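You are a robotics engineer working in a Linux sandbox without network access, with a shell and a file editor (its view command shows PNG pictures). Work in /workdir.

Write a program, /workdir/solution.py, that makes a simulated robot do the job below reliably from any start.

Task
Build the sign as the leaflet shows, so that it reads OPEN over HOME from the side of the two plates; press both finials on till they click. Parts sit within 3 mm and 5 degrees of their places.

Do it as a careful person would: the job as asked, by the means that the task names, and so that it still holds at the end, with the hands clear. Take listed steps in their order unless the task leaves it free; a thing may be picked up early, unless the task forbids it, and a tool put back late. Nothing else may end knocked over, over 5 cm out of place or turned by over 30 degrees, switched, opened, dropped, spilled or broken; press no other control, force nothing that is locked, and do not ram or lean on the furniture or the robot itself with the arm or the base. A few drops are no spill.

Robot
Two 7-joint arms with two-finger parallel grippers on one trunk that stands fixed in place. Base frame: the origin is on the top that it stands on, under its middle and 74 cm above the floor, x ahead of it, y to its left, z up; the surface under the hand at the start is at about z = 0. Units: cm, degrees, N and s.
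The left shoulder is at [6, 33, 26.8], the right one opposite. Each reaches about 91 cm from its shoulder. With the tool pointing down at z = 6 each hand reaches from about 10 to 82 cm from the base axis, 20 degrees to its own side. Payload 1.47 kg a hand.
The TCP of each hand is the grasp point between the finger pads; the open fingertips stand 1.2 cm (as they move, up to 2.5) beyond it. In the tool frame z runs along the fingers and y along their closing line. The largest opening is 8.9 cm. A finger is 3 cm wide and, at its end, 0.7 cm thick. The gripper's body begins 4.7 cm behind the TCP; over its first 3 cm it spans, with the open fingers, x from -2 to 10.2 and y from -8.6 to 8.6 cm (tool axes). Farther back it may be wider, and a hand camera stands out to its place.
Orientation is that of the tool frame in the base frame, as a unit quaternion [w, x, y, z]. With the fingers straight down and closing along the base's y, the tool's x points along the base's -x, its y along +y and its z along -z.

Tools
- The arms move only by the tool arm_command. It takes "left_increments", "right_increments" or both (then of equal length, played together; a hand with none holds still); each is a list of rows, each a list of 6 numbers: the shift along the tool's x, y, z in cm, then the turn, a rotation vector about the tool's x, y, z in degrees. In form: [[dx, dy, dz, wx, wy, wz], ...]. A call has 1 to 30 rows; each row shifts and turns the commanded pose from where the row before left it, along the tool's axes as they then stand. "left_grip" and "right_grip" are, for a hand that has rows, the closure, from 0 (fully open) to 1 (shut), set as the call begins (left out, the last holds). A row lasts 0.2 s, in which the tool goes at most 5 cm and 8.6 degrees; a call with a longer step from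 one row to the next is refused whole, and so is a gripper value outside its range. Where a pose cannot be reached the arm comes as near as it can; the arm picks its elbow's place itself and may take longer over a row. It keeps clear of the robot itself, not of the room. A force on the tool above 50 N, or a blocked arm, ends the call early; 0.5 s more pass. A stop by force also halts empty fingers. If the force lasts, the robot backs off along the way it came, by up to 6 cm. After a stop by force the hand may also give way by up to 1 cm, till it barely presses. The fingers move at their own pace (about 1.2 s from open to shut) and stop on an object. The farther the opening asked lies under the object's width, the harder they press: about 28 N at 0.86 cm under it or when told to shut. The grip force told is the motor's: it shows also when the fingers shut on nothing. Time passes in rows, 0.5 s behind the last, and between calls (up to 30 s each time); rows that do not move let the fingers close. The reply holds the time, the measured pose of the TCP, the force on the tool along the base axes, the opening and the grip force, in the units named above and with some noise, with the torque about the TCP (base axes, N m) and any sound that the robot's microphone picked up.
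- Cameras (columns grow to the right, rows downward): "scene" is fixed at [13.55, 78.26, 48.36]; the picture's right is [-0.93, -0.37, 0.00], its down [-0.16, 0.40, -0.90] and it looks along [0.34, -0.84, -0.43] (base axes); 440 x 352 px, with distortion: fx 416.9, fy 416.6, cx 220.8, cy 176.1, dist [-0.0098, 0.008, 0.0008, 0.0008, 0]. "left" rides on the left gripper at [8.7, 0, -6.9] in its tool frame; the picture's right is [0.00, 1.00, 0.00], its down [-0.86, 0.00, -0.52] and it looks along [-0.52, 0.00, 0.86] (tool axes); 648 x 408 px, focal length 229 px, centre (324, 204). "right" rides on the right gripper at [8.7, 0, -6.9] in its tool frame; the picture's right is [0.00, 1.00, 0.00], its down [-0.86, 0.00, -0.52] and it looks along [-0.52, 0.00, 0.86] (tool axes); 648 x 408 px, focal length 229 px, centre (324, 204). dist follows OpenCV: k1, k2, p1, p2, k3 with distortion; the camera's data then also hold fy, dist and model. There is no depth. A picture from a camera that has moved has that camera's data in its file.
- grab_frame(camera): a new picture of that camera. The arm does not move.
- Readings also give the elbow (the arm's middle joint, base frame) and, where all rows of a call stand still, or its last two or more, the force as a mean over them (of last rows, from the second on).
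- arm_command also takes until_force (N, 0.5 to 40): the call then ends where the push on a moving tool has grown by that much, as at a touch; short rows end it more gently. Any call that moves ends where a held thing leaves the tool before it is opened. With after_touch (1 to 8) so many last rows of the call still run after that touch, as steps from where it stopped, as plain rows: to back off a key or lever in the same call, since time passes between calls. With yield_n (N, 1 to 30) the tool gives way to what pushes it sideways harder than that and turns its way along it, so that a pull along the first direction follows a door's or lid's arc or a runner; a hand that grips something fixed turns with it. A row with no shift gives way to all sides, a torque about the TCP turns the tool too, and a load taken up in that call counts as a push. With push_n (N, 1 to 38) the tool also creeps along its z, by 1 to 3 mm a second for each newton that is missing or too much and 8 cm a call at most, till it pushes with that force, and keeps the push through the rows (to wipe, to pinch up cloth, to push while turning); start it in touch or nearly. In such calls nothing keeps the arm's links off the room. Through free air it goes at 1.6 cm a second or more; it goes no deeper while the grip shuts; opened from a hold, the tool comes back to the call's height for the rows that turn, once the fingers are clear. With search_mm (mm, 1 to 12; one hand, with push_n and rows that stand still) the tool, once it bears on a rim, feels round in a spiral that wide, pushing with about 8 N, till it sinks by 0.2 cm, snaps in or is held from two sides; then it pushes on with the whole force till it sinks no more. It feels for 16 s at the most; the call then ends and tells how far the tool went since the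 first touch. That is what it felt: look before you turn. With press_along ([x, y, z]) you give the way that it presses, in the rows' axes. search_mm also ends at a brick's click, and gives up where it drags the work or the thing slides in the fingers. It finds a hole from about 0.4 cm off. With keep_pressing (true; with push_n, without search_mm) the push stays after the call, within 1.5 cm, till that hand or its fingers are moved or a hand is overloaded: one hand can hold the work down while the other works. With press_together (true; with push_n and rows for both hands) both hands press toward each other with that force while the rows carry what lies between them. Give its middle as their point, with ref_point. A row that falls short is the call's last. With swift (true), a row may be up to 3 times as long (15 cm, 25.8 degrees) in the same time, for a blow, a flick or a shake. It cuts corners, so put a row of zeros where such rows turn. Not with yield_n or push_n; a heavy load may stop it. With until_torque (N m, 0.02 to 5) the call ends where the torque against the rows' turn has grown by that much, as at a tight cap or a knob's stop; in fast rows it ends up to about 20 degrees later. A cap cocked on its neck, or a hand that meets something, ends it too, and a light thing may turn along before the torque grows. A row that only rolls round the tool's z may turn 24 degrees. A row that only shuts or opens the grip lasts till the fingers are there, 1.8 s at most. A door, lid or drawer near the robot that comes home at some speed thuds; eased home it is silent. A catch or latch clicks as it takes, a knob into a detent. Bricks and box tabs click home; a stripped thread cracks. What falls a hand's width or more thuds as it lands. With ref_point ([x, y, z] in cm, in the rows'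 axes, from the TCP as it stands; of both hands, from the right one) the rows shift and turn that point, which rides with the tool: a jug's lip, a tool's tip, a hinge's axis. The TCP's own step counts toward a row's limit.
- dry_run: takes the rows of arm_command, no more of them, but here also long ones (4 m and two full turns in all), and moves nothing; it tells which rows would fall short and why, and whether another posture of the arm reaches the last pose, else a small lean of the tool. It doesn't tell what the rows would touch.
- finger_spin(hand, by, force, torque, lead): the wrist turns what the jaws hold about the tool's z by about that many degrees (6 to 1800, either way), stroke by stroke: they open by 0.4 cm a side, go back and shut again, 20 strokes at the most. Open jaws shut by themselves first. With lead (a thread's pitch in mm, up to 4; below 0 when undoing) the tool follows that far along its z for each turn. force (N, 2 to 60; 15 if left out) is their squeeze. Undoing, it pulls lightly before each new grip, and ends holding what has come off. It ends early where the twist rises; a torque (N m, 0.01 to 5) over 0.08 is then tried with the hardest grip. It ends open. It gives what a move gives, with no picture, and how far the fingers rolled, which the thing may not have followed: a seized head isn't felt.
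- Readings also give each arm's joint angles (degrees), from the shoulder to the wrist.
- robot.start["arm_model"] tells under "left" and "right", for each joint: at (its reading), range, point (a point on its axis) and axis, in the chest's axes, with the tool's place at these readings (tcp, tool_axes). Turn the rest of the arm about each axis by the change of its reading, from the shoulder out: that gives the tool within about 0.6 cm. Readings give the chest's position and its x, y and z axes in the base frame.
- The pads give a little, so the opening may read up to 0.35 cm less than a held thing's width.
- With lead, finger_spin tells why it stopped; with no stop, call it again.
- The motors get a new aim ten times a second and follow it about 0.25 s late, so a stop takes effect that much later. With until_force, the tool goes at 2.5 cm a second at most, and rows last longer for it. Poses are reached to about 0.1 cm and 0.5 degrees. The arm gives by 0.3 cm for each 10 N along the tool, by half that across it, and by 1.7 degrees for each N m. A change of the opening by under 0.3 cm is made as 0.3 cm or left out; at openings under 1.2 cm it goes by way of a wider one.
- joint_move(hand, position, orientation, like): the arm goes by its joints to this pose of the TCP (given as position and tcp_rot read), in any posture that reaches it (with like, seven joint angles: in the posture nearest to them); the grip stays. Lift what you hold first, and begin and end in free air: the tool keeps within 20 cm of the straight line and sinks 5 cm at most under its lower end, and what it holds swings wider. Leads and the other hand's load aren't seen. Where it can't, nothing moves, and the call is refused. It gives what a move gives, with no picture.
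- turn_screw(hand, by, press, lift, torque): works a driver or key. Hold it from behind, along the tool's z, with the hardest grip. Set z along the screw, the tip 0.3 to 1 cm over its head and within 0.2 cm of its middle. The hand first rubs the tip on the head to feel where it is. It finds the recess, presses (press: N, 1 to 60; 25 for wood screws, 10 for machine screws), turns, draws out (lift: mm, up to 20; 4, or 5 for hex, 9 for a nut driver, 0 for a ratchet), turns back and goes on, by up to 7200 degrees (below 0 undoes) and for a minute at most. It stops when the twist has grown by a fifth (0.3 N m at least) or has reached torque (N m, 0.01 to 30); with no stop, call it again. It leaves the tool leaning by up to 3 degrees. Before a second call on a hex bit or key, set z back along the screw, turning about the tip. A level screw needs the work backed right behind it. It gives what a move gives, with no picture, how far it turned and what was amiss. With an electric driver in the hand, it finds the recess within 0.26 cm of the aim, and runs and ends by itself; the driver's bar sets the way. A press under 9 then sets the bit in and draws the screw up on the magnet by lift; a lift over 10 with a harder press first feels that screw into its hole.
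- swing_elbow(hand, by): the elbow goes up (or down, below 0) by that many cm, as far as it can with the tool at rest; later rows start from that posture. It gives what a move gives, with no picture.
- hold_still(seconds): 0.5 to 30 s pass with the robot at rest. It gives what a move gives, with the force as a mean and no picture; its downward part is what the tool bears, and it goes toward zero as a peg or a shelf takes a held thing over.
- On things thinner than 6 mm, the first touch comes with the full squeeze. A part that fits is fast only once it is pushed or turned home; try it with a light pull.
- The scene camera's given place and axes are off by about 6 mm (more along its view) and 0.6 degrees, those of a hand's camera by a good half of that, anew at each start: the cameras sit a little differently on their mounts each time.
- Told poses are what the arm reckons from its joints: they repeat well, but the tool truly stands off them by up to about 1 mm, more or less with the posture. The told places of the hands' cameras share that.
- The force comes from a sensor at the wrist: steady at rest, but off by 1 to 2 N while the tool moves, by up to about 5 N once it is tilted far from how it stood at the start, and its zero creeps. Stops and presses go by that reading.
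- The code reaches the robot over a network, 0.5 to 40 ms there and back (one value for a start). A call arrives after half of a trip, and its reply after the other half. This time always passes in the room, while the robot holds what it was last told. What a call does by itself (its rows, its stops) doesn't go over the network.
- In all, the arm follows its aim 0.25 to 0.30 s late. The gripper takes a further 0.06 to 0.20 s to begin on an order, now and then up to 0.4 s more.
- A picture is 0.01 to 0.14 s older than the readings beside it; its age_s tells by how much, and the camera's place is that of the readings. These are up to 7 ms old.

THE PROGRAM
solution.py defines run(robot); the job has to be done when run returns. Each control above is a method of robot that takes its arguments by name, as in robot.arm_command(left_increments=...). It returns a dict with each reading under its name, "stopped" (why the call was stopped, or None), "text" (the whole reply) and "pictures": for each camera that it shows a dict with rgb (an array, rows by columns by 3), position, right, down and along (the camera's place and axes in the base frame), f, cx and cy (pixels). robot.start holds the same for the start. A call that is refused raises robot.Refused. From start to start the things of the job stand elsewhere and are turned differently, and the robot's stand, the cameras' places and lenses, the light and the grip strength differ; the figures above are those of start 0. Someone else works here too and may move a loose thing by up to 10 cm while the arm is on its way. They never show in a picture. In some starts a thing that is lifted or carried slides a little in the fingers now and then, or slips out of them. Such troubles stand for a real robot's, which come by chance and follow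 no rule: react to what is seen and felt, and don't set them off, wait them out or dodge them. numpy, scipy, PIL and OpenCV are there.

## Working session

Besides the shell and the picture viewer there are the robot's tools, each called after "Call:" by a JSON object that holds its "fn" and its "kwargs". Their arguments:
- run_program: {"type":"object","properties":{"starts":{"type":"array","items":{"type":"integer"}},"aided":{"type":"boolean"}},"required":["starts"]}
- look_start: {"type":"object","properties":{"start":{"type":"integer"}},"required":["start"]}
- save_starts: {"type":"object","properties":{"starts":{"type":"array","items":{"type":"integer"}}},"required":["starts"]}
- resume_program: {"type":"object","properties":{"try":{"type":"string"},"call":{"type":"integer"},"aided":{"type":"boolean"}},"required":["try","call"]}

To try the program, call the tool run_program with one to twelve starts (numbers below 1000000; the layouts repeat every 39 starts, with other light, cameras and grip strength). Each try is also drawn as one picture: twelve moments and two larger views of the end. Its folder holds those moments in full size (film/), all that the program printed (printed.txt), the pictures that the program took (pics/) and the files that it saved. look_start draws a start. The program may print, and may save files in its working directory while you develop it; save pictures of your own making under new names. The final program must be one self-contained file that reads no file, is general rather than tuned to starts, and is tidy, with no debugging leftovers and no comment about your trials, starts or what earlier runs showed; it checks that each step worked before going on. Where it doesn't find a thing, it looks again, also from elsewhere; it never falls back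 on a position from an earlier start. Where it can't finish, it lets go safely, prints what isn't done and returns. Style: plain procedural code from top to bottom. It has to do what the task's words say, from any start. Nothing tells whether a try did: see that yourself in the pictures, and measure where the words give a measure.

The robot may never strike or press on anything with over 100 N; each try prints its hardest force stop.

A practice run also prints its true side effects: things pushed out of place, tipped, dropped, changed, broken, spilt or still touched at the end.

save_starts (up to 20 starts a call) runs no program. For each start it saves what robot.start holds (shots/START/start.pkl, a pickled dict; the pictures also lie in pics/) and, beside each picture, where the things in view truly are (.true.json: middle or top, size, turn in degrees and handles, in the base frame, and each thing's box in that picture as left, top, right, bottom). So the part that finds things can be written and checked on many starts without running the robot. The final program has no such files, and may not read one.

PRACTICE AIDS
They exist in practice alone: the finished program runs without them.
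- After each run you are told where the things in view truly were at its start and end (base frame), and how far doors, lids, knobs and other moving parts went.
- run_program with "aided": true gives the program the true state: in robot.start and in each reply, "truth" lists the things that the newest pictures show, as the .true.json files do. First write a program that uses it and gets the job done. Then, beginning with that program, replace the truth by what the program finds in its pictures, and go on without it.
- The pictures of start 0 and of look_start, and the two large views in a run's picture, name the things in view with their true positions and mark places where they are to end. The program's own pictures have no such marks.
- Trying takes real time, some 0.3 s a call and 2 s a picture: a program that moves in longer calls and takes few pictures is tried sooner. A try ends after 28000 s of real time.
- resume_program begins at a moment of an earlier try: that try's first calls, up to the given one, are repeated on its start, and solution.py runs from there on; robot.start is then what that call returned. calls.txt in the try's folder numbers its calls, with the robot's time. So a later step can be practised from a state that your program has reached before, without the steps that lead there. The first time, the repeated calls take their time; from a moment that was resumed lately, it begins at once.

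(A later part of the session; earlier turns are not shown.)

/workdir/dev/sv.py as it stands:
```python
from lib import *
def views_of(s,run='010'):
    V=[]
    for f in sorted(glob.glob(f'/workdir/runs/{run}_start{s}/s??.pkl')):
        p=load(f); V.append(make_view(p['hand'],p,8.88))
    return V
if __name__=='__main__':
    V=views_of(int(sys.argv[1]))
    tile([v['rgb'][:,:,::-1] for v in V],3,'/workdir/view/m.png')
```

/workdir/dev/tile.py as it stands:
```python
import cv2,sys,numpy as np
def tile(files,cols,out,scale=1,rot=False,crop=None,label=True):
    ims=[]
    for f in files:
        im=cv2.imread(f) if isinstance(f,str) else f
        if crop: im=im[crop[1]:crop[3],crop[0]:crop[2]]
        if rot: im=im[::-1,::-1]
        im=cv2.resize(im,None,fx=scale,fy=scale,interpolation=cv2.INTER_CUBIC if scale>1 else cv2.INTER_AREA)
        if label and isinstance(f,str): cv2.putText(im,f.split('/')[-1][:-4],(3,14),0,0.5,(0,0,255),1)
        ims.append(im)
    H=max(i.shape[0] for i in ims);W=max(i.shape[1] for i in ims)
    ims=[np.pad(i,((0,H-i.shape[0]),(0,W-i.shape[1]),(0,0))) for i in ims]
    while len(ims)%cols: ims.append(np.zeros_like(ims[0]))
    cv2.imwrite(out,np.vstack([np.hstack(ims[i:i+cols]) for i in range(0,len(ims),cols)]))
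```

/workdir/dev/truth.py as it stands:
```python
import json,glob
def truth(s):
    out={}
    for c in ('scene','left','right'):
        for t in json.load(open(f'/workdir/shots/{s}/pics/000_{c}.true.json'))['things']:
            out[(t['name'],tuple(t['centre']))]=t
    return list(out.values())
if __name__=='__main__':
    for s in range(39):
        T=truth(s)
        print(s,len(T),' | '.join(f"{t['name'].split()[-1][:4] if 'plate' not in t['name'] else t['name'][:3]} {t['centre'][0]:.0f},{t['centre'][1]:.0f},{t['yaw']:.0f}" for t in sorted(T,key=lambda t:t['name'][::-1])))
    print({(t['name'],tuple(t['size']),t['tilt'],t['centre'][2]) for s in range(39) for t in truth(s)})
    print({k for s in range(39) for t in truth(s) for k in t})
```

```bash
cd /workdir && cat src/e_arm.py && cat dev/hooks.py dev/ed.py dev/rp.py; cat ev.sh lg.sh
```

```text
# ---------------------------------------------------------------- arm kinematics

def other(hand):
    return HANDS[1 - HANDS.index(hand)]


def joints(hand):
    return np.array(state["reading"][hand + "_joint angles"], float)


def tool(hand):
    w, x, y, z = state["reading"][hand + "_tcp_rot"]
    T = shift(*state["reading"][hand + "_position"])
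    T[:3, :3] = Rotation.from_quat([x, y, z, w]).as_matrix()
    return moved(T, state["bias"][hand])


def gap_of(hand):
    return state["reading"][hand + "_finger_gap"]


def chain(hand, q):
    """Joint points, joint axes and tool poses for rows of joint angles."""
    model = state["arm_model"][hand]
    angles = np.radians(np.atleast_2d(q) - model["at"])
    R, t = np.tile(np.eye(3), (len(angles), 1, 1)), np.tile(state["chest"], (len(angles), 1))
    points, axes = [], []
    for angle, axis, point in zip(angles.T, unit(np.array(model["axis"])), np.array(model["point"])):
        points.append(R @ point + t)
        axes.append(R @ axis)
        K = np.cross(np.eye(3), axis)
        R = R @ (np.eye(3) + np.sin(angle)[:, None, None] * K + (1 - np.cos(angle))[:, None, None] * (K @ K))
        t = points[-1] - R @ point
    T = np.tile(np.eye(4), (len(angles), 1, 1))
    T[:, :3, :3], T[:, :3, 3] = R @ np.array(model["tool_axes"]).T, R @ model["tcp"] + t
    return np.stack(points, 1), np.stack(axes, 1), T


def converge(hand, goals, q, free=(1, 1, 1, 1, 1, 1, 1), rounds=14):
    """Damped least squares from q to the goal poses; gives the angles and which arrived."""
    q = np.array(np.atleast_2d(q), float)
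    for _ in range(rounds):
        points, axes, T = chain(hand, q)
        miss = goals[..., :3, :3] @ T[:, :3, :3].transpose(0, 2, 1)
        spin = np.stack([miss[:, 2, 1] - miss[:, 1, 2], miss[:, 0, 2] - miss[:, 2, 0],
                         miss[:, 1, 0] - miss[:, 0, 1]], 1) / 2
        angle = np.arctan2(length(spin), (np.trace(miss, axis1=1, axis2=2) - 1) / 2)
        error = np.c_[(goals[..., :3, 3] - T[:, :3, 3]) / 30, unit(spin) * angle[:, None]]
        J = np.concatenate([np.cross(axes, T[:, None, :3, 3] - points) / 30, axes], 2) * np.array(free)[:, None]
        step = (J @ np.linalg.solve(J.transpose(0, 2, 1) @ J + 2e-3 * np.eye(6), error[..., None]))[..., 0]
        q += np.degrees(step * np.minimum(1, 0.5 / (abs(step).max(1, keepdims=True) + 1e-9)))
    return q, length(error) < 2e-3


def awkwardness(hand, q):
    """A cost of postures: low with the elbow up and the joints far from their ends."""
    low, high = np.array(state["arm_model"][hand]["range"]).T
    room = np.minimum(q - low, high - q)
    cost = (abs(q[:, 2]) / 60 + abs(q[:, 4]) / 200 + np.clip(1 - room / 22, 0, 1).sum(1) * 2
            + np.clip(1 - q[:, 5] / 20, 0, 1.5) + np.clip(-q[:, 1] - 60, 0, 99) / 15)
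    return np.where((room > (8, 8, 8, 5, 8, 8, 9)).all(1), cost, np.inf)


def postures(hand, goals):
    """For each goal pose, several postures that reach it and their costs (inf where none does)."""
    offset = goals[:, :3, 3] - state["chest"] - state["arm_model"][hand]["point"][0]
    base = heading(offset.T) * state["arm_model"][hand]["axis"][0][2]
    seeds = np.array([(-swivel, -10, swivel, 125, wrist, 60, 0) for swivel in (0, -30, 30)
                      for wrist in (0, -75, 75)], float)
    q = np.tile(seeds, (len(goals), 1))
    q[:, 0] += np.repeat(base, len(seeds))
    goals = np.repeat(goals, len(seeds), 0)
    q, arrived = converge(hand, goals, q, (1, 1, 0, 1, 1, 1, 1), 26)
    q[:, 6] = (q[:, 6] + 180) % 360 - 180
    cost = np.where(arrived, awkwardness(hand, q), np.inf)
    return q.reshape(-1, len(seeds), 7), cost.reshape(-1, len(seeds))


# ---------------------------------------------------------------- clearance
# An obstacle is a box with rounded edges: (pose of its middle, half sizes, radius).

def block(frame, xs, ys, zs, radius=0.0):
    low, high = np.array([xs, ys, zs], float).T
    return frame @ shift(*(low + high) / 2), (high - low) / 2, radius


TABLE = block(np.eye(4), (-100, 200), (-200, 200), (-50, 0))


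def distances(points, obstacles):
    """From each point to the nearest obstacle."""
    nearest = np.full(points.shape[:-1], 30.0)
    flat = points.reshape(-1, 3)
    low, high = flat.min(0), flat.max(0)
    for pose, half, radius in obstacles:
        centre, extent = pose[:3, 3], abs(pose[:3, :3]) @ half + radius + 12
        if (centre + extent > low).all() and (centre - extent < high).all():
            d = abs((flat - centre) @ pose[:3, :3]) - half
            beyond = np.maximum(d, 0)
            d = np.sqrt(np.einsum("ij,ij->i", beyond, beyond)) + np.minimum(np.maximum(np.maximum(
                d[:, 0], d[:, 1]), d[:, 2]), 0)
            nearest = np.minimum(nearest, d.reshape(nearest.shape) - radius)
    return nearest


def fill(hulls, spacing):
    """Points that span convex pieces."""
    points = list(hulls)
    for hull in hulls:
        a, b = (hull[i] for i in np.triu_indices(len(hull), 1))
        steps = np.linspace(0, 1, int(length(a - b).max() / spacing) + 2)[:, None, None]
        points.append((a + steps * (b - a)).reshape(-1, 3))
    points = np.concatenate(points)
    return points[np.unique(np.round(points / spacing * 1.2), axis=0, return_index=True)[1]]


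@lru_cache(None)
def hand_points(gap):
    """Points of the whole hand in tool axes, and the room that each should keep."""
    body, *fingers = gripper_hulls(gap)
    near = np.r_[np.concatenate(fingers), fill(fingers, 0.9)]
    far = [body, np.r_[corners((-3, 3), (-5, 5), (-9,)), corners((-3.5, 3.5), (-4, 4), (-15,))],
           corners((-5.6, -3), (-1.8, 1.8), (-8.1, -11.9)), corners((7.3, 10.4), (-1.4, 1.4), (-6.5, -9.7)),
           np.array([(3.5, 0, -12.5), (8, 0, -9.5)])]
    far = np.r_[np.concatenate(far), fill(far, 1.8)]
    points = np.r_[near, far]
    return points, np.interp(-points[:, 2], (2, 5, 7), (0.0, 0.1, 0.5))


def arm_balls(hand, q):
    """Middles and radii of balls that cover the arm from the shoulder to the flange."""
    points, axes, T = chain(hand, q)
    shoulder, upper, elbow, wrist, flange = (points[:, j] for j in (0, 2, 3, 4, 6))
    side, back = axes[:, 1], -T[:, :3, 2]
    balls = [(shoulder, 5.5), (shoulder + 6.5 * side, 5.5), (0.7 * shoulder + 0.3 * upper + 6 * side, 5.5),
             (0.5 * shoulder + 0.5 * upper + 2 * side, 5.5), (0.25 * shoulder + 0.75 * upper, 5.5), (elbow, 9)]
    balls += [(elbow + k * (wrist - elbow), radius) for k, radius in ((0.3, 7.5), (0.55, 6), (0.8, 6), (1, 6))]
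    balls += [(flange + k * back, 4.3) for k in (10, 6, 2)]
    return np.stack([middle for middle, _ in balls], 1), np.array([radius for _, radius in balls])


def robot_obstacles():
    """The camera mast between the arms, and the arms' columns."""
    origin = np.eye(4)
    found = [block(origin, (-1.5, 1.5), (-1.5, 1.5), (0, 5.5), 3), block(origin, (-11, 8.5), (-2.8, 2.8), (8, 12)),
             block(shift(z=10) @ turn(y=-12), (-2, 2), (-1.8, 1.8), (0, 70))]
    for hand in HANDS:
        foot = shift(*state["arm_model"][hand]["point"][0][:2])
        found += [block(foot, (0, 0), (0, 0), (0, 24), 4.7), block(foot, (-4.6, 4.6), (-4.6, 4.6), (0, 0), 1.2),
                  block(foot, (-8.5, -4), (-2.5, 2.5), (2, 6))]
    return found


def idle_obstacles(hand, q):
    middles, radii = arm_balls(hand, q)
    T = chain(hand, q)[2][0]
    return ([(shift(*middle), np.zeros(3), radius) for middle, radius in zip(middles[0], radii)]
            + [block(T, (-5.6, 10.4), (-8.6, 8.6), (-15, 2.5))])


def reserved_for(hand, alone=False):
    """The wide berth that the robot gives to the hand's own column and to the other arm."""
    column = block(shift(*state["arm_model"][hand]["point"][0][:2]), (0, 0), (0, 0), (12, 24), 9.0)
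    idle = idle_obstacles(other(hand), PARK if alone else joints(other(hand)))
    return [column] + [(pose, half, radius + (9 if i < 2 else 4)) for i, (pose, half, radius) in enumerate(idle)]


def room_obstacles():
    """The leaflet, the wall behind it, and the space left to other people's things on both sides."""
    leaflet, (right, left) = state["leaflet"], state["sides"]
    if leaflet is None:
        return [block(np.eye(4), (20, 150), (-150, 150), (0, 26))]
    square = shift(*leaflet[:2, 3])
    return [block(leaflet @ turn(x=-LEAFLET_LEAN), (-21.3, 21.3), (-0.3, 12), (-8, LEAFLET_FACE)),
            block(square, (21, 60), (-150, 150), (0, 150)),
            block(square, (-40, 21), (-150, right), (0, 17)), block(square, (-12, 21), (-150, -64), (0, 36)),
            block(square, (-29, 21), (left, 150), (0, 7.5)), block(square, (-32, 21), (70, 150), (0, 30)),
            block(square, (0, 21), (51, 150), (0, 38))]


def part_obstacles(kind, pose):
    width, depth, height = SIZE[kind]
    if kind == "finial":
        return [block(pose, (0, 0), (0, 0), (1.0, BALL[2]), BALL_RADIUS + 0.1)]
    if kind in GLYPHS:
        return [block(pose, (-2.2, 2.2), (-0.9, 0.9), (0, FOOT)), block(pose, (-2.1, 2.1), (-0.7, 0.7), (0, height))]
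    return [block(pose, (-width / 2, width / 2), (-depth / 2, depth / 2), (0, height))]


def obstacles_for(hand, but=None, alone=False):
    """All that this hand has to keep clear of, save the table and the part but."""
    found = room_obstacles() + robot_obstacles()
    found += idle_obstacles(other(hand), PARK if alone else joints(other(hand)))
    for part in state["parts"]:
        if part is not but and part["pose"] is not None:
            found += part_obstacles(part["kind"], part["pose"])
    return found


@lru_cache(None)
def part_points(kind):
    width, depth, height = SIZE[kind]
    return fill([corners((-width / 2, width / 2), (-depth / 2, depth / 2), (0, height))], 1.2)


def placed(poses, points):
    return points @ poses[:, :3, :3].transpose(0, 2, 1) + poses[:, None, :3, 3]


def hand_room(poses, gap, obstacles):
    points, margins = hand_points(round(gap, 1))
    return (distances(placed(poses, points), obstacles) - margins).min(1)


def arm_room(hand, q, gap, obstacles):
    """The least room of the arm's links to the obstacles, and of the hand to its own upper arm."""
    middles, radii = arm_balls(hand, q)
    room = (distances(middles[:, 4:], obstacles) - radii[4:]).min(1)
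    points = placed(chain(hand, q)[2], hand_points(round(gap, 1))[0][::5])
    points = np.concatenate([points, middles[:, 9:]], 1)
    own = length(points[:, :, None] - middles[:, None, :4]) - radii[:4]
    own[:, -4:] -= radii[9:, None]
    return np.minimum(room, own.min((1, 2)))


def berth(hand, q, gap, reserved):
    """How far postures keep out of the reserved space."""
    middles, radii = arm_balls(hand, q)
    return np.minimum(hand_room(chain(hand, q)[2], gap, reserved),
                      (distances(middles[:, 6:], reserved[1:]) - radii[6:]).min(1))


def doubt(hand, q, gap):
    """A cost of postures that the robot may refuse, or with the wrist where it didn't get to."""
    cost = 2 * np.clip(1 - berth(hand, q, gap, reserved_for(hand, alone=True)), 0, None)
    for which, posture in state["missed"]:
        cost += 20 * (which == hand) * (length(chain(hand, q)[0][:, 4] - chain(hand, posture)[0][0, 4]) < 4.5)
    return cost


# ================================================================ DEV HOOKS
import pickle, time, os, traceback
np.set_printoptions(legacy="1.25", precision=2, suppress=True, linewidth=220)
_log = open("log.txt", "w")
_n = [0]; _calls = []
def L(*a):
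    print(_n[0], f"t{state['reading']['clock']:.0f} c{time.process_time():.0f}", *a, file=_log, flush=True)
def _f(T): return f"{T[:3,3]}{rotvec(T).round(1)}"
class _R:
    def __init__(s, r): s._r = r; s.start = r.start; s.Refused = r.Refused
    def __getattr__(s, k):
        f = getattr(s._r, k)
        def g(**a):
            try: r = f(**a)
            except s.Refused as e:
                L("REFUSED", k, e); raise
            _n[0] += 1
            if state["reading"]["clock"] > CAP: raise TimeoutError("cap")
            if k != "dry_run": _calls.append((k, a, {x: y for x, y in r.items() if x not in ("pictures", "text", "truth")}, {c: {x: y for x, y in p.items() if x != "rgb"} for c, p in r.get("pictures", {}).items()}))
            if k == "dry_run": return r
            if "truth" in r: state["truth"] = r["truth"]
            if k != "grab_frame":
                h = a.get("hand") or ("left" if "left_increments" in a else "right")
                extra = [x for x in r["text"].split("\n") if any(w in x.lower() for w in ("sound", "click", "thud", "felt", "search", "slid", "heard"))]
                keys = {x: y for x, y in r.items() if x not in s.start and x not in ("pictures", "text", "truth", "stopped") and "mean force" not in x and "joints allow" not in x}
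                if r["stopped"] or extra or keys or "until_force" in a or "push_n" in a:
                    L("   ", k, h[0], {x: y for x, y in a.items() if "incr" not in x and x not in ("position", "orientation", "like", "hand")}, "stop:", r["stopped"] and r["stopped"][11:90], r[h + "_position"], "F", r[h + "_contact_force"], *(["M", r[h + "_moment"]] if state["load"] and state["load"]["kind"] == "rail" else []), "gap", r[h + "_finger_gap"], extra, keys)
                open("texts.txt", "a").write(f"#{_n[0]} {k}\n{r['text']}\n")
            return r
        return g
def _wrap(name, show):
    f = globals()[name]
    def g(*a, **k):
        r = f(*a, **k)
        try:
            m = show(r, *a, **k)
            if m is not None: L(name, m)
        except Exception: L(name, "LOGERR", traceback.format_exc()[-300:])
        return r
    globals()[name] = g
def _snap(name):
    pickle.dump({k: v for k, v in state.items() if k not in ("robot", "truth")} | {"reading": {k: v for k, v in state["reading"].items() if k not in ("pictures", "truth")}}, open(name, "wb"))
os.makedirs("snap", exist_ok=True)
def _near(p):
    T = state.get("truth")
    if not T: return ""
    t = min(T, key=lambda t: length(np.array(t["centre"]) - p))
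    return f"truth {t['name'][-8:]} d{np.array(t['centre']) - p} yaw {t['yaw']} tilt {t['tilt']}"
_wrap("look", lambda r, hand: (state.update(tr=state.get("truth")), _seen.extend(state.get("truth") or []), _snap(f"snap/look{_n[0]:04d}.pkl"))[2])
_seen = []
DROP, CAP = 0, 1450
_rng = np.random.default_rng()
_take = take
def take(part, plan):
    r = _take(part, plan)
    if r and not part.get("dropped") and _rng.random() < (DROP.get(part["kind"], DROP.get(COLOUR[part["kind"]], 0)) if DROP else 0):
        part["dropped"] = True; h = plan["hand"]
        glide(h, moved(tool(h), UP * _rng.uniform(0, 5)) @ turn(*_rng.normal(size=3) * 5), 1.5)
        set_gap(h, plan["width"] + 1); play(h, [[0.0] * 6], 0); L("DROPPED", part["kind"]); _seen.clear()
    return r
SEATDROP = 0
_bring = bring
def bring(goals, rise):
    r = _bring(goals, rise); ld = state["load"]; part = ld["part"]
    if r is not None and rise != 4 and not part.get("dropped") and _rng.random() < (SEATDROP.get(part["kind"], SEATDROP.get(COLOUR[part["kind"]], 0)) if SEATDROP else 0):
        part["dropped"] = True; h = ld["hand"]
        glide(h, moved(tool(h), np.array([_rng.uniform(-1.5, 0), _rng.uniform(-2, 2), 1])) @ turn(*_rng.normal(size=3) * 4), 1.5)
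        set_gap(h, ld["width"] + 1); play(h, [[0.0] * 6], 0); L("DROPPED at seat", part["kind"]); _seen.clear()
        return None
    return r
def _off(p):
    if not _seen: return ""
    c = middle_of(p["kind"], p["pose"])[:3, 3]
    t = min(_seen[::-1], key=lambda t: length(np.array(t["centre"]) - c))
    return f"<{t['name'][-5:]} {length(np.array(t['centre']) - c):.1f} tilt {t['tilt']}>"
_wrap("find_plinth", lambda r, v: (r, state["parts"][0]["pose"] is not None and _f(state["parts"][0]["pose"])))
_wrap("calibrate", lambda r, v: _f(state["parts"][0]["pose"]) + " ".join(_f(state["camera_error"][h]) for h in HANDS))
_wrap("locate", lambda r, parts, views, rests: None if not parts else f"{len(views)}v m{rests} " + " ".join(p["kind"] + (" MISSING" if p["pose"] is None else f"{p['pose'][:3,3].round(1)}{rotvec(p['pose']).round(0) if rests else ''}{p['excess'] + LEAST_MATCH[COLOUR[p['kind']]]:.2f}/{p['lead']:.0f}" + (_off(p) if rests else "")) for p in parts))
_wrap("plan_carry", lambda r, part, *a: part["kind"] + (" none" if r is None else f" {r['hand']} cost {r['cost']:.1f} grip {_f(r['grip'])} out {r['out']}"))
_wrap("trace", lambda r, hand, q: f"{hand} {q} -> {joints(hand)}")
_wrap("stopovers", lambda r, part, rest, *a: f"up {rest[2,:3].round()} {len(r[0])} {r[1]:.1f}")
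_wrap("print_side", lambda r, *a: f"{r:.3f}")
_wrap("travel", lambda r, hand, q: None if r else f"FAILED {hand} {joints(hand)} -> {q}")
_wrap("still_there", lambda r, part, view: f"{r} {part['kind']} {refit(part, view)[1] * LEAST_MATCH[COLOUR[part['kind']]]:.2f} {part['pose'][:3,3]} " + _near(middle_of(part["kind"], part["pose"])[:3, 3]))
_wrap("vanished", lambda r, part, view: None if not r else f"{part['kind']} {refit(part, view)[1]:.2f} {part['pose'][:3,3]} " + _near(middle_of(part["kind"], part["pose"])[:3, 3]))
_see_held = see_held
def see_held(view):
    ld = state["load"]
    if SCENE.get("slide") and not ld["part"].get("fooled") and _rng.random() < SCENE["slide"]:
        ld["part"]["fooled"] = True; ld["pose"] = shift(z=-_rng.uniform(1.8, 3)) @ ld["pose"]; L("FOOLED")
    old = ld["pose"]; _see_held(view); r = ld["pose"]
    L("see_held", f"{crosswise_share(ld and view, ld['kind'], view['tool'] @ r):.2f} moved {(r[:3,3] - old[:3,3])}{rotvec(r @ inv(old)).round(1)} " + ("" if near(r, old, 0.25, 2.5) else "SLID ") + "ASTRAY " * bool(ld["astray"]) + _near(middle_of(ld['kind'], view['tool'] @ r)[:3, 3]))
_wrap("see_sign", lambda r, view, cover: f"{state['dbg'][0] / (state['dbg'][1] + 1e-6):.2f} of {state['dbg'][1]:.0f} " + ("NONE" if r is None else _f(inv(state["parts"][0]["pose"]) @ r @ state["parts"][0]["pose"])))
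_wrap("sits", lambda r, part, base, seat, view: f"{r} {part['kind']} " + (f"{state['dbg'][0]:.2f} {_f(state['dbg'][1])} " if np.ndim(state['dbg'][1]) else "") + _near(middle_of(part["kind"], base["pose"] @ seat)[:3, 3]))
#_wrap("aim", lambda r, base, entry, *a: None if r is None else f"miss {tool(state['load']['hand'])[:3,3] - r[:3,3]} {rotvec(tool(state['load']['hand']) @ inv(r))}")
_wrap("above", lambda r, hand, goal: f"{tool(hand)[:3,3] - goal[:3,3]}")
for _name in ("take", "move_over", "clear_round", "confirm", "press", "shove", "roll_over"): _wrap(_name, lambda r, part, *a: f"{part['kind']} {r}")
for _name in ("put_down", "feel_in", "feel_onto_pins", "feel_into_groove", "note_touch", "give_up_load", "find_sign"): _wrap(_name, lambda r, *a: f"{r}")
_wrap("shut_in_by", lambda r, *a: [p["kind"] for p in r] or None)
_wrap("holding", lambda r: None if r else f"LOST {state['load']['kind']} gap {gap_of(state['load']['hand'])} at {tool(state['load']['hand'])[:3,3]}")
_wrap("find_again", lambda r, parts, near, fallen: f"{[p['kind'] for p in parts]} {r} near {near} fallen {fallen}")
_build = build
_step = [0]
def build(step):
    _step[0] += 1
    if _step[0] < FIRST or ONLY and _step[0] not in ONLY: return True
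    if SCENE.get("roll") and step["kind"] == "rail":
        rail = state["parts"][1]; spot = rail["pose"]
        for angle in SCENE["roll"]:
            L("FORCED ROLL", angle, any(move_over(rail, shift(z=drop) @ open_places(rail, resting("rail", turn(x=angle)))) for drop in (1, 2.5, 4, 5.5)))
            find_again([rail], rail["pose"][:3, 3], FALLEN)
    if _step[0] > LAST: return False
    _snap(f"snap/step{_step[0]:02d}.pkl"); L("=== STEP", _step[0], step["kind"])
    return _build(step)
_run = run
FIRST, LAST, RESUME, FIX = 1, 99, None, False
SCENES, SCENE, ONLY = {}, {}, None
def run(robot):
    global leaflet_steps, survey, SCENE, ONLY, SEATDROP, DROP
    SCENE = next((v for k, v in SCENES.items() if length(np.array(k) - (robot.start["left_position"] + robot.start["right_position"])) < 0.15), {})
    print(SCENE, end=" ")
    ONLY, SEATDROP, DROP = SCENE.get("only"), SCENE.get("seatdrop", SEATDROP), SCENE.get("drop", DROP)
    if RESUME:
        _steps = leaflet_steps
        def leaflet_steps():
            if _n[0] == 0:
                old = pickle.loads(RESUME); _n[0] = RESUME_CALL
                state.update({k: v for k, v in old.items() if k != "reading"})
            return _steps()
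        survey = lambda: True
    try: _run(_R(robot))
    except Exception: print(traceback.format_exc()[-900:])
    L("END"); _snap("snap/end.pkl"); pickle.dump(_calls, open("calls.pkl", "wb"))
def sub(f,a,b):
    f='/workdir/'+f; s=open(f).read(); assert s.count(a)==1,(f,a,s.count(a)); open(f,'w').write(s.replace(a,b))
def func(f,name,new):
    """replace a top-level function"""
    import re
    f='/workdir/'+f; s=open(f).read(); m=re.search(r'^def '+name+r'\(.*?(?=^\S|\Z)',s,re.S|re.M); assert m,name
    old=m.group(0); tail=old[len(old.rstrip('\n')):]
    open(f,'w').write(s[:m.start()]+(new.strip('\n')+tail if new else '')+s[m.end():])
from tp import *
def replay(run,n):
    """state and view at look n of a run"""
    d=f'/workdir/runs/{run}'; state.update(load(f'{d}/snap/look{n:04d}.pkl'))
    f=sorted(glob.glob(f'{d}/pics/*.json'),key=lambda f:int(f.split('/')[-1].split('_')[0]))[3:][looks(run).index(n)]; hand=f.split('_')[-1][:-5]; p=json.load(open(f)); p['rgb']=cv2.imread(f[:-4]+'png')[:,:,::-1].copy()
    return make_view(hand,p,gap_of(hand))
def looks(run): return sorted(int(f[-8:-4]) for f in glob.glob(f'/workdir/runs/{run}/snap/look*.pkl'))
def start_views(run):
    out=[]
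    for h in HANDS:
        f=f'/workdir/runs/{run}/pics/000_{h}.json'; p=json.load(open(f)); p['rgb']=cv2.imread(f[:-4]+'png')[:,:,::-1].copy(); out.append(make_view(h,p,8.88))
    return out
#!/bin/bash
# unusual events of runs
for d in "$@"; do echo "--- $d $(tail -1 runs/$d/printed.txt | cut -c1-60)"; ./lg.sh $d ${W:-170} | grep -E "LOST|SLID|ASTRAY|DROPPED|FOOLED|FORCED|shove|roll_over|vanished|still_there False|REFUSED|FAILED|sits False|search_mm|MISSING|NONE|shut_in|move_over|clear_round|thud|feel_[a-z_]* (False|None)|press|find_sign|passed its limit|blocked|LOGERR|give_up" | grep -v -E "${X:-zzzz}" | sed "s/arm_command . {'push_n': 8, 'search_mm': 3, } stop: */SEARCH /; s/ gap [0-9.]* *$//; s/{'stopped.*//" | uniq -f2; done
#!/bin/bash
sed "s/ c[0-9]* / /; s/truth.* d\[/d[/; s/the force on the tool changed by as much as was asked[^[]*/touch /; s/'press_along': [^]]*\]//; s/  */ /g; s/\[\] {}//; s/row [0-9]* ([a-z]* hand)://" /workdir/runs/$1/log.txt | grep -v "until_force': 6} stop: None" | cut -c1-${2:-200}
```

```bash
cd /workdir && ls runs | tail -12; ls runs/033_start78; cat dev/t63.py | head -40; cat dev/t47.py; cat dev/t61.py; cat dev/t64.py
```

```text
032_start77
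033_start10
033_start11
033_start12
033_start13
033_start14
033_start78
033_start79
033_start80
033_start81
033_start82
034_start79
calls.pkl
calls.txt
film
film.png
log.txt
pics
printed.txt
snap
solution.py
texts.txt
from rp import *
import lib
def find(R,ns,kind,spot,manners):
    V=[replay(R,n) for n in ns]; T=[t for n in ns for t in load(f'/workdir/runs/{R}/snap/look{n:04d}.pkl')['tr'] or []]
    replay(R,ns[0]); p=next(p for p in lost() if p['kind']==kind); p['traces']=[np.array(spot)]
    for m in manners:
        t=time.time(); r=locate([p],V,m)
        print(R,kind,m,'none' if not r else f"{p['excess']+LEAST_MATCH[COLOUR[kind]]:.2f}/{p['lead']:.0f} {p['pose'][:3,3]} up{p['pose'][2,:3].round(1)} off {min(length(np.array(x['centre'])-middle_of(kind,p['pose'])[:3,3]) for x in T):.1f}",f'{time.time()-t:.0f}s',flush=True)
        if m!=manners[-1]: p['pose']=None
    return p
find('032_start76',[82,84,86,88],'H',(39,7.4,12),(1,2))
ns=[n for n in looks('032_start65') if 261<n<=277]
p=find('032_start65',ns,'rail',(26.5,-2.7,11),(0,2,1))
for rest in (40,115):
  for drop in (0.5,2,3.5):
    t=time.time(); pl=shift(z=drop)@open_places(p,resting('rail',turn(x=rest))); o=pick_options(p); plan=plan_carry(p,o,pl,4); print(rest,drop,len(pl),len(o),plan and (plan['hand'],plan['cost'],plan['grip'][:3,3]),time.time()-t)
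for R,kind in (('032_start77','day'),('032_start60','day'),('030_start60','post'),('030_start70','day')):
    state.update(load(f'/workdir/runs/{R}/snap/end.pkl'))
    if R=='032_start77': replay(R,[n for n in looks(R) if n>526][0]-0); state.update(load(f'/workdir/runs/{R}/snap/look{[n for n in looks(R) if n>526][0]:04d}.pkl'))
    print(R,[(p['kind'],p['pose'] is not None) for p in state['parts'] if 'seat' not in p])
# replay all finds after drops of some runs
from rp import *
import re
for R in sys.argv[1:]:
    log=open(f'/workdir/runs/{R}/log.txt').read().split('\n')
    for i,l in enumerate(log):
        if 'DROPPED' not in l: continue
        if len(l.split()[-1])>1: continue
        n0=int(l.split()[0]); kind=l.split()[-1]
        loc=[int(x.split()[0]) for x in log[i:] if ' locate ' in x][:2]
        spot=np.array([float(x) for x in re.search(r'at \[(.*?)\]',next(x for x in log[i:] if 'LOST' in x)).group(1).split()])
        o=f'{R} {n0} {kind}'
        for n1 in loc:
            ns=[n for n in looks(R) if n0<n<=n1]; V=[replay(R,n) for n in ns]
            T=[t for n in ns for t in load(f'/workdir/runs/{R}/snap/look{n:04d}.pkl')['tr'] or []]
            replay(R,ns[0]); p=next(p for p in lost() if p['kind']==kind); p['traces']=[spot]; t=time.time()
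            r=locate([p],V,FALLEN)
            o+=f' | {len(V)}v '+('none' if not r else f"{p['excess']+LEAST_MATCH[COLOUR[kind]]:.2f}/{p['lead']:.0f} up{p['pose'][2,:3].round()} off {min(length(np.array(x['centre'])-middle_of(kind,p['pose'])[:3,3]) for x in T):.1f}")+f' {time.time()-t:.0f}s'
        print(o,flush=True)
from rp import *
R=sys.argv[1]; ims=[]
for n in map(int,sys.argv[2:]):
    v=replay(R,n); ld=state['load']; ims.append(draw(v,[(ld['kind'],v['tool']@ld['pose'])] if ld else [],1))
while len(ims)%2: ims.append(ims[0]*0)
cv2.imwrite('/workdir/view/p.png',np.concatenate([np.concatenate(ims[i:i+2],1) for i in range(0,len(ims),2)],0))
from rp import *
import lib
def go_to(h,q,g): print('   go',h,chain(h,q)[2][0][:3,3],chain(h,q)[2][0][:3,2]); return True
def glide(h,g,*a,**k): print('   glide',g[:3,3]); return True
def tool(h): return np.eye(4)
lib.__dict__.update(go_to=go_to,glide=glide,tool=tool,withdraw=lambda h:0,find_again=lambda *a:0)
for R,f,kind in (('032_start60','end','day'),('032_start77','look0507','day'),('030_start60','end','post'),('030_start70','end','day')):
    if f!='end': f='look%04d'%[n for n in looks(R) if n>512][0]
    state.update(load(f'/workdir/runs/{R}/snap/{f}.pkl'))
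    for p in state['parts']:
        if p['kind']==kind and 'seat' not in p:
            if p['pose'] is None: p['pose']=shift(36.7,3.8,3.8)@turn(70,-64,-66)
            t=time.time(); print(R,middle_of(kind,p['pose'])[:3,3],len(free_pulls(p)),len(pick_options(p))); print(shove(p),time.time()-t)
```

```bash
cd /workdir && ls -la runs/034_start79 runs/034_start79/snap | head -40; cat runs/034_start79/printed.txt | cut -c1-400 | head -30; tail -40 runs/034_start79/solution.py | cut -c1-300
```

```text
runs/034_start79:
total 1272
drwxr-xr-x  4 agent agent    4096 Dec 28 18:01 .
drwxr-xr-x 97 agent agent    4096 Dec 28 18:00 ..
-rw-r--r--  1 agent agent     368 Jan  1  1970 calls.txt
drwxr-xr-x  2 agent agent    4096 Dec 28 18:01 film
-rw-r--r--  1 agent agent 1163776 Jan  1  1970 film.png
drwxr-xr-x  2 agent agent    4096 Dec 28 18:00 pics
-rw-r--r--  1 agent agent     955 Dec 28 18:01 printed.txt
-rw-r--r--  1 agent agent  106678 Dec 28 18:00 solution.py
True 5.4s for 242 [-1.1 -0.2  0.8  0.   0.7 -0.3 -0.7] None
True 1.2s for 24 [-0.1  0.4  0.3 -0.2 -0.1  0.1  0.2] None
True 1.2s for 20 [-1.8  0.   1.6 -0.1  0.8 -0.2 -0.8] None
True 1.1s for 19 [-3.8 -0.2  3.9  0.3  0.8 -0.8 -0.4] None
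True 1.1s for 19 [-0.5 -0.1  0.6 -0.  -0.   0.1  0.1] None
True 1.1s for 20 [-3.4 -0.3  3.2  0.   0.5 -0.6 -0.8] None
True 1.1s for 19 [-6.4 -0.1  6.3  0.1  0.4 -0.6 -0.3] None
True 1.2s for 19 [-9.5 -0.2  9.5  0.1  0.1 -0.3 -0.1] None
True 1.1s for 19 [-12.6  -0.1  12.7   0.1  -0.4   0.4  -0.1] None
True 1.1s for 20 [-2.1  0.1  2.1 -0.1 -0.1  0.3 -0.2] None
True 1.8s for 53 [ 3.9 -0.3 -4.   0.2 -0.4 -0.   0.2] None
True 1.7s for 51 [-0.9 -0.   1.   0.1  0.1 -0.1  0.1] None
True 1.8s for 51 [ 1.4 -0.  -1.5  0.  -0.5  0.2  0.5] None
True 3.7s for 155 [-2.9  0.3  3.1 -0.2 -0.1  0.6  0. ] None
True 3.8s for 155 [ 0.8 -0.2 -0.9  0.3 -0.6 -0.1  0.4] None
True 3.7s for 155 [-3.8 -0.   4.   0.  -0.5  0.5  0.2] None
    for _ in range(10):
        part = attempt(step)
        if part is not False:
            break
    if part and step["kind"] == "finial":
        for force in (30, 40):
            if state["clicks"] == clicks:
                press(part, force)
        return state["clicks"] > clicks
    return bool(part)


def run(robot):
    kinds = ["plinth", "rail", "day", "time", "post", "post", "finial", "finial", *"HOMEOPEN"]
    state.update(robot=robot, reading=robot.start, arm_model=robot.start["arm_model"],
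                 chest=np.array(robot.start["chest position"]), leaflet=None, sides=(-44, 46),
                 parts=[{"kind": kind, "pose": None, "traces": []} for kind in kinds], seated=[], load=None, missed=[], clicks=0,
                 dice=np.random.default_rng(0), aimed=dict.fromkeys(HANDS, np.eye(4)),
                 camera_error=dict.fromkeys(HANDS, np.eye(4)), bias=dict.fromkeys(HANDS, np.zeros(3)))
    steps = leaflet_steps()
    if survey():
        while steps and build(steps[0]):
            steps.pop(0)
        for hand in sorted(HANDS, key=parked):
            park(hand)
    print("Not done: " + ", ".join(step["kind"] for step in steps) if steps else "The sign is built.")

import time
def run(robot):
    np.set_printoptions(legacy="1.25", precision=1, suppress=True)
    state.update(robot=robot, reading=robot.start, arm_model=robot.start["arm_model"], chest=np.array(robot.start["chest position"]), clicks=0, aimed={h: np.eye(4) for h in HANDS}, bias=dict.fromkeys(HANDS, np.zeros(3)))
    A = np.array([31.88, -25.35, 5.1, 159.0, -33.9, 55.65, 118.85]); B = np.array([71.65, 6.93, 0.22, 142.76, -86.13, 57.12, -35.65])
    joint_move("right", np.r_[PARK[:6], joints("right")[6]]); set_gap("left", 1.8)
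    def go(q):
        t = state["reading"]["clock"]; a = joints("left"); ok = joint_move("left", q)
        print(ok, f"{state['reading']['clock'] - t:.1f}s for {abs(joints('left') - a).max():.0f}", joints("left") - q, state["reading"]["stopped"])
    up, _ = converge("left", moved(chain("left", A)[2][0], 15 * UP), A); go(up[0]); go(A)
    for k in np.linspace(0, 1, 9)[1:]: go(A + k * (B - A))
    for k in (0.66, 0.33, 0): go(A + k * (B - A))
    go(B); go(A); go(B)ls: cannot access 'runs/034_start79/snap': No such file or directory
```

View /workdir/runs/033_start78/film.png

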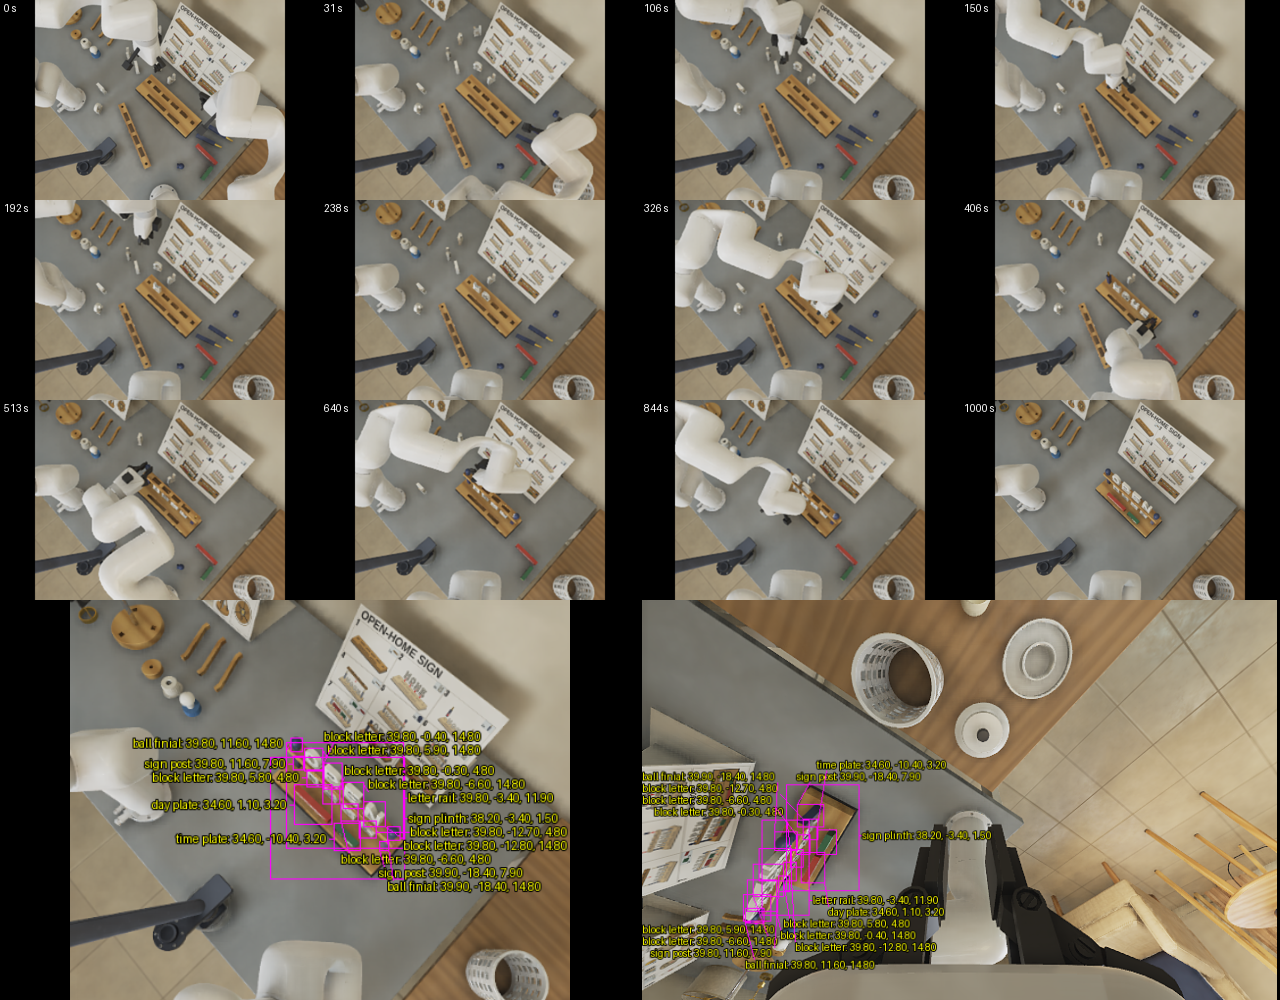

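```bash
cd /workdir && python3 - <<'E'
import glob,cv2,numpy as np
ims=[]
for R in ('033_start78','033_start80','033_start82'):
    fs=sorted(glob.glob(f'runs/{R}/pics/*.png'),key=lambda f:int(f.split('/')[-1].split('_')[0]))
    ims.append(np.concatenate([cv2.imread(f) for f in (fs[-4],fs[-1])],1))
cv2.imwrite('view/p.png',np.concatenate(ims,0))
E
```

```text
(no output)
```

View /workdir/view/p.png

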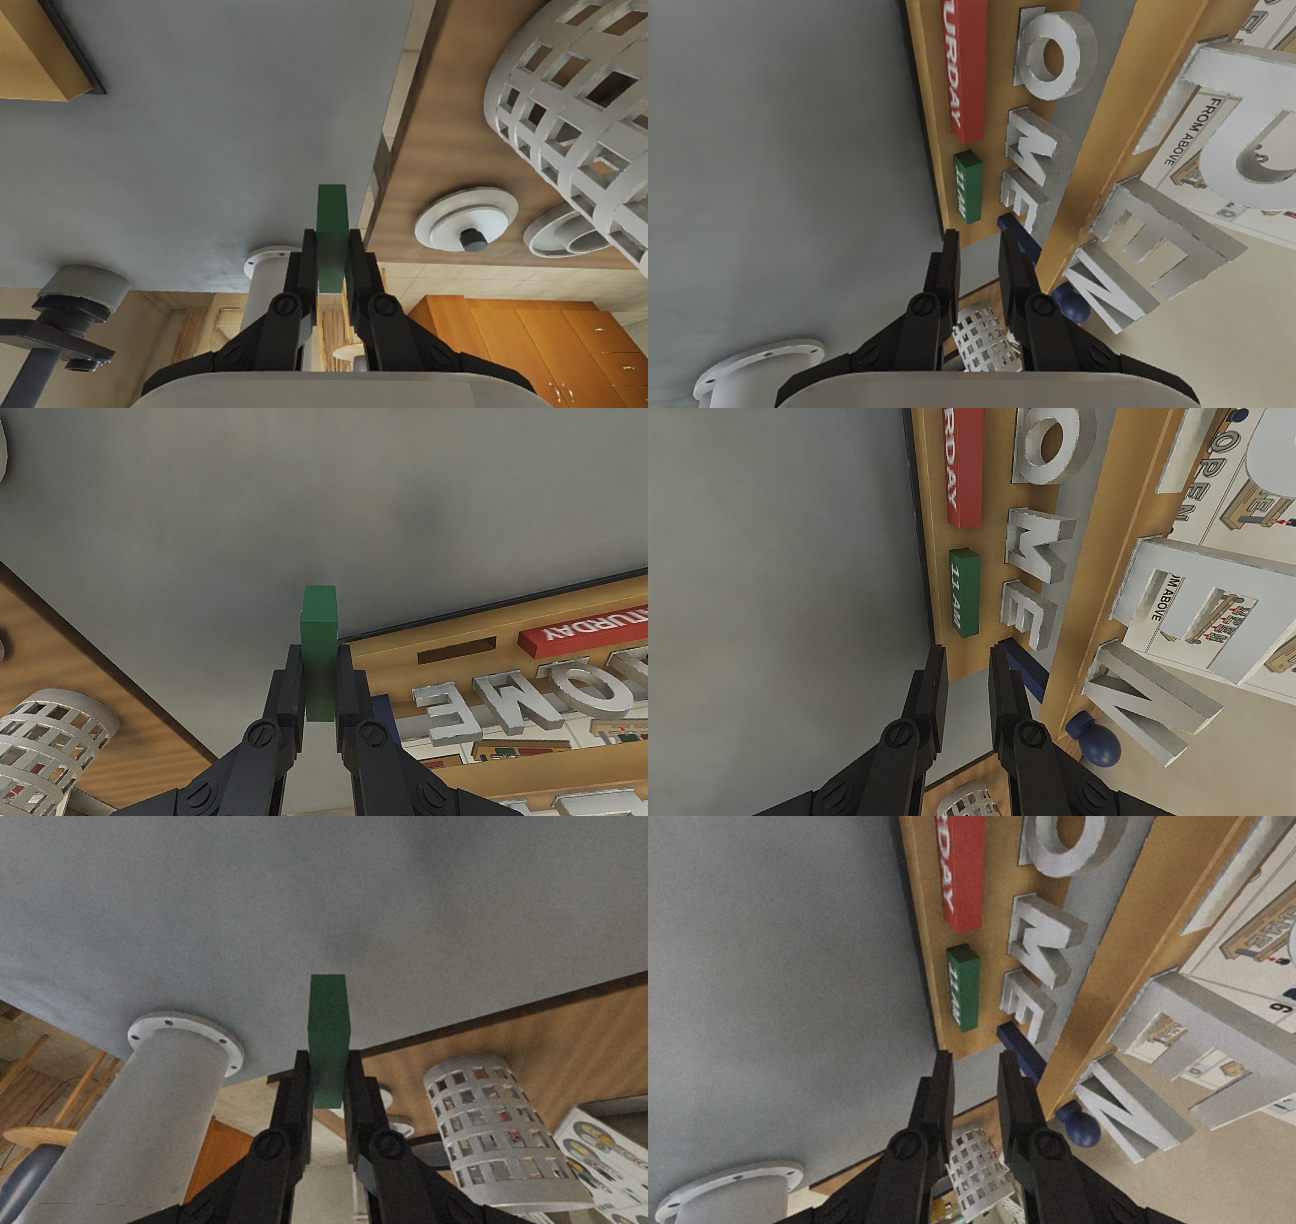

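```bash
cd /workdir && cp -r src src_bak8 && for d in runs/03[0-3]_*; do awk -v d=$(basename $d) '/=== STEP/{s=1} s&&/ locate /&&/ m0 /{print d, $0}' $d/log.txt; done | grep -v MISSING | sed 's/ t[0-9]* c[0-9]* locate//; s/  */ /g' | cut -c1-120 | head -80
```

```text
030_start61 492 4v m0 E[ 3.3 -7.6 0. ]0.65/64
030_start62 142 4v m0 E[ 1.1 24. -0. ]0.49/96
030_start62 158 4v m0 E[ 1. 24. -0.]0.51/102
030_start62 176 4v m0 E[ 1. 24. -0.]0.50/98
030_start62 192 4v m0 E[ 1.1 24. -0. ]0.51/101
030_start62 216 4v m0 E[ 1. 24. -0.]0.50/100
030_start62 235 4v m0 E[ 1.1 24. -0. ]0.51/104
030_start62 259 4v m0 E[ 1.1 24. -0. ]0.49/108
030_start62 287 4v m0 E[ 1.1 24. -0. ]0.52/114
030_start62 318 4v m0 E[ 1. 24.1 -0. ]0.51/105
030_start62 346 4v m0 E[ 1.1 24. -0. ]0.51/111
030_start65 443 4v m0 finial[ 27.5 -27.1 1.2]0.70/185
030_start71 241 4v m0 finial[ 52.5 -12.5 1.2]0.70/227
032_start70 162 4v m0 post[ 34.3 -22.7 0.9]0.75/373
032_start74 191 4v m0 post[ 46.8 -33.9 0.9]0.76/442
033_start10 74 4v m0 post[ 53.2 -27.6 0.9]0.78/456
033_start13 60 4v m0 H[18.2 -1.9 -0. ]0.63/1347
033_start13 132 4v m0 O[ 45.8 -36.1 -0. ]0.68/1374
033_start13 223 4v m0 E[46.1 11.9 -0. ]0.56/80
033_start13 291 4v m0 post[43.1 33.6 0.9]0.79/478
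033_start13 306 4v m0 post[43.1 33.6 0.9]0.78/530
033_start13 322 4v m0 post[43.1 33.6 0.9]0.78/482
033_start13 338 4v m0 post[43.1 33.6 0.9]0.77/465
033_start13 354 4v m0 post[43.1 33.6 0.9]0.77/550
033_start13 369 4v m0 post[43.1 33.7 0.9]0.79/495
033_start13 385 4v m0 post[43.1 33.6 0.9]0.78/471
033_start13 401 4v m0 post[43.1 33.6 0.9]0.77/471
033_start13 418 4v m0 post[43.1 33.6 0.9]0.79/481
033_start78 228 4v m0 rail[15.5 -9.8 -0. ]0.90/3088
033_start79 230 4v m0 post[20.6 24.5 0.9]0.76/410
033_start79 432 4v m0 E[61.3 43.2 -0. ]0.38/13
033_start79 432 4v m0 E[61.6 43.4 -0. ]0.38/8
033_start82 241 4v m0 O[ 13.4 -33.2 -0. ]0.36/1016
033_start82 247 5v m0 O[ -6.3 -36.4 0. ]0.36/1016
033_start82 342 4v m0 finial[52. -4.6 1.2]0.73/1380
```

```bash
cd /workdir && ./lg.sh 033_start81 190 | tail -32; cat dev/tp.py | head -30; cat dev/lib.py | head
```

```text
120 t447 stopovers up [ 0. 0. -1.] 0 inf
120 t447 plan_carry H none
120 t447 stopovers up [ 0. -1. -0.] 1 12.6
120 t447 plan_carry H none
120 t447 stopovers up [-1. 0. 0.] 22 3.4
120 t447 plan_carry H none
120 t447 stopovers up [1. 0. 0.] 22 3.4
120 t447 plan_carry H none
120 t447 plan_carry H right cost 189.5 grip [0. 2.04 2.4 ][ 56.8 -56.8 76.4] out [0. 0. 8.]
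120 t447 REFUSED joint_move it found no way there; nothing moved
120 t447 REFUSED joint_move it found no way there; nothing moved
120 t447 REFUSED joint_move it found no way there; nothing moved
121 t447 arm_command r {} stop: None [7.68, 18.37, 12.16] F [-0.6, -0.2, 0.2] gap 5.81 [] {'right hand out of reach, approached as far as the arm can': 'row 1 (row 1: the arm would meet the 
121 t478 trace right [ 86.56 19. -2.76 115.09 22.24 42.31 -83.81] -> [ 81.7 13. 1.9 121.3 21.2 42.2 -83.6]
122 t480 REFUSED joint_move it found no way there; nothing moved
123 t482 REFUSED joint_move it found no way there; nothing moved
123 t482 REFUSED joint_move it found no way there; nothing moved
123 t482 REFUSED joint_move it found no way there; nothing moved
124 t482 arm_command r {} stop: None [7.72, 18.36, 12.24] F [-0.6, 0.2, -0.3] gap 5.81 [] {'right hand out of reach, approached as far as the arm can': 'row 1 (row 1: the arm would meet the 
124 t483 trace right [ 86.56 19. -2.76 115.09 22.24 42.31 -83.81] -> [ 79.8 13. 3.8 121.3 20.6 42.2 -83.2]
125 t484 REFUSED joint_move it found no way there; nothing moved
125 t484 REFUSED joint_move it found no way there; nothing moved
126 t485 REFUSED joint_move it found no way there; nothing moved
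126 t485 REFUSED joint_move it found no way there; nothing moved
126 t485 REFUSED joint_move it found no way there; nothing moved
127 t485 arm_command r {} stop: None [13.23, 17.26, 16.71] F [-0.8, -0.1, 0.3] gap 5.81 [] {'right hand out of reach, approached as far as the arm can': 'row 1 (row 1: the arm would meet the
127 t486 trace right [ 86.56 19. -2.76 115.09 22.24 42.31 -83.81] -> [ 75.4 9.1 3. 117.4 11.6 51.3 -94.9]
127 t486 travel FAILED right [ 75.4 9.1 3. 117.4 11.6 51.3 -94.9] -> [ 86.56 19. -2.76 115.09 22.24 42.31 -83.81]
127 t486 take H False
127 t486 move_over H True
127 t486 REFUSED joint_move it found no way there; nothing moved
131 t493 END
from lib import *
from truth import truth
from sv import views_of
def lying(c,yaw,back,tilt=90):
    return shift(*c)@turn(z=yaw)@turn(y=-tilt)@shift(z=-back)@turn(z=180)
def pose_of(t,letter=None):
    n=t['name'];c=t['centre'];flat=shift(c[0],c[1],0)@turn(z=t['yaw'])
    if n=='sign plinth': return 'plinth',flat
    if n=='letter rail': return 'rail',flat
    if n=='day plate': return 'day',flat
    if n=='time plate': return 'time',flat
    if n=='sign post': return 'post',lying(c,t['yaw'],6.5)
    if n=='ball finial': return 'finial',lying([c[0],c[1],1.32],t['yaw'],1.7,85)
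    if n=='sign leaflet': return 'leaflet',flat@shift(y=-9.65)
    if n=='block letter': return letter,flat
def layout(s):
    s%=39
    lists=[json.load(open(f'/workdir/shots/{s}/pics/000_{c}.true.json'))['things'] for c in ('scene','left','right')]
    lists+=[load(f) for f in glob.glob(f'/workdir/runs/010_start{s}/truth*.pkl')]
    L=[[t for t in l if t['name']=='block letter'] for l in lists]
    best=max(L,key=len); seen={}
    for l in lists:
        for t in l: seen[(t['name'],tuple(t['centre']))]=t
    extra=[t for t in seen.values() if t['name']=='block letter' and t['centre'] not in [b['centre'] for b in best]]
    out=[pose_of(t) for t in seen.values() if t['name']!='block letter' and pose_of(t)]
    letters=best+extra; names='HOMEOPEN'
    if s==7: letters=best[:2]+extra+best[2:] if False else letters
    return out+[pose_of(t,k) for t,k in zip(letters,names)],len(best)
if __name__=='__main__':
    print([(s,len(layout(s)[0]),layout(s)[1]) for s in range(39) if layout(s)[1]!=8 or len(layout(s)[0])!=16])
import glob,pickle,sys,json,time
sys.path.insert(0,'/workdir/dev')
for f in sorted(glob.glob('/workdir/src/*.py')): exec(compile(open(f).read(),f,'exec'),globals())
from tile import tile
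np.set_printoptions(legacy="1.25",precision=3,suppress=True,linewidth=200)
def load(f): return pickle.load(open(f,'rb'))
def reset(): state['missed']=[]; state['dice']=np.random.default_rng(0); state['sides']=[-44,46]; state['bias']={h:np.zeros(3) for h in HANDS}; state['leaflet']=None; state['camera_error']={h:np.eye(4) for h in HANDS}
reset()
def pview(f,hand):
    p=load(f); return make_view(hand,p,p['read'][hand+'_finger_gap'] if 'read' in p else 8.88)
```

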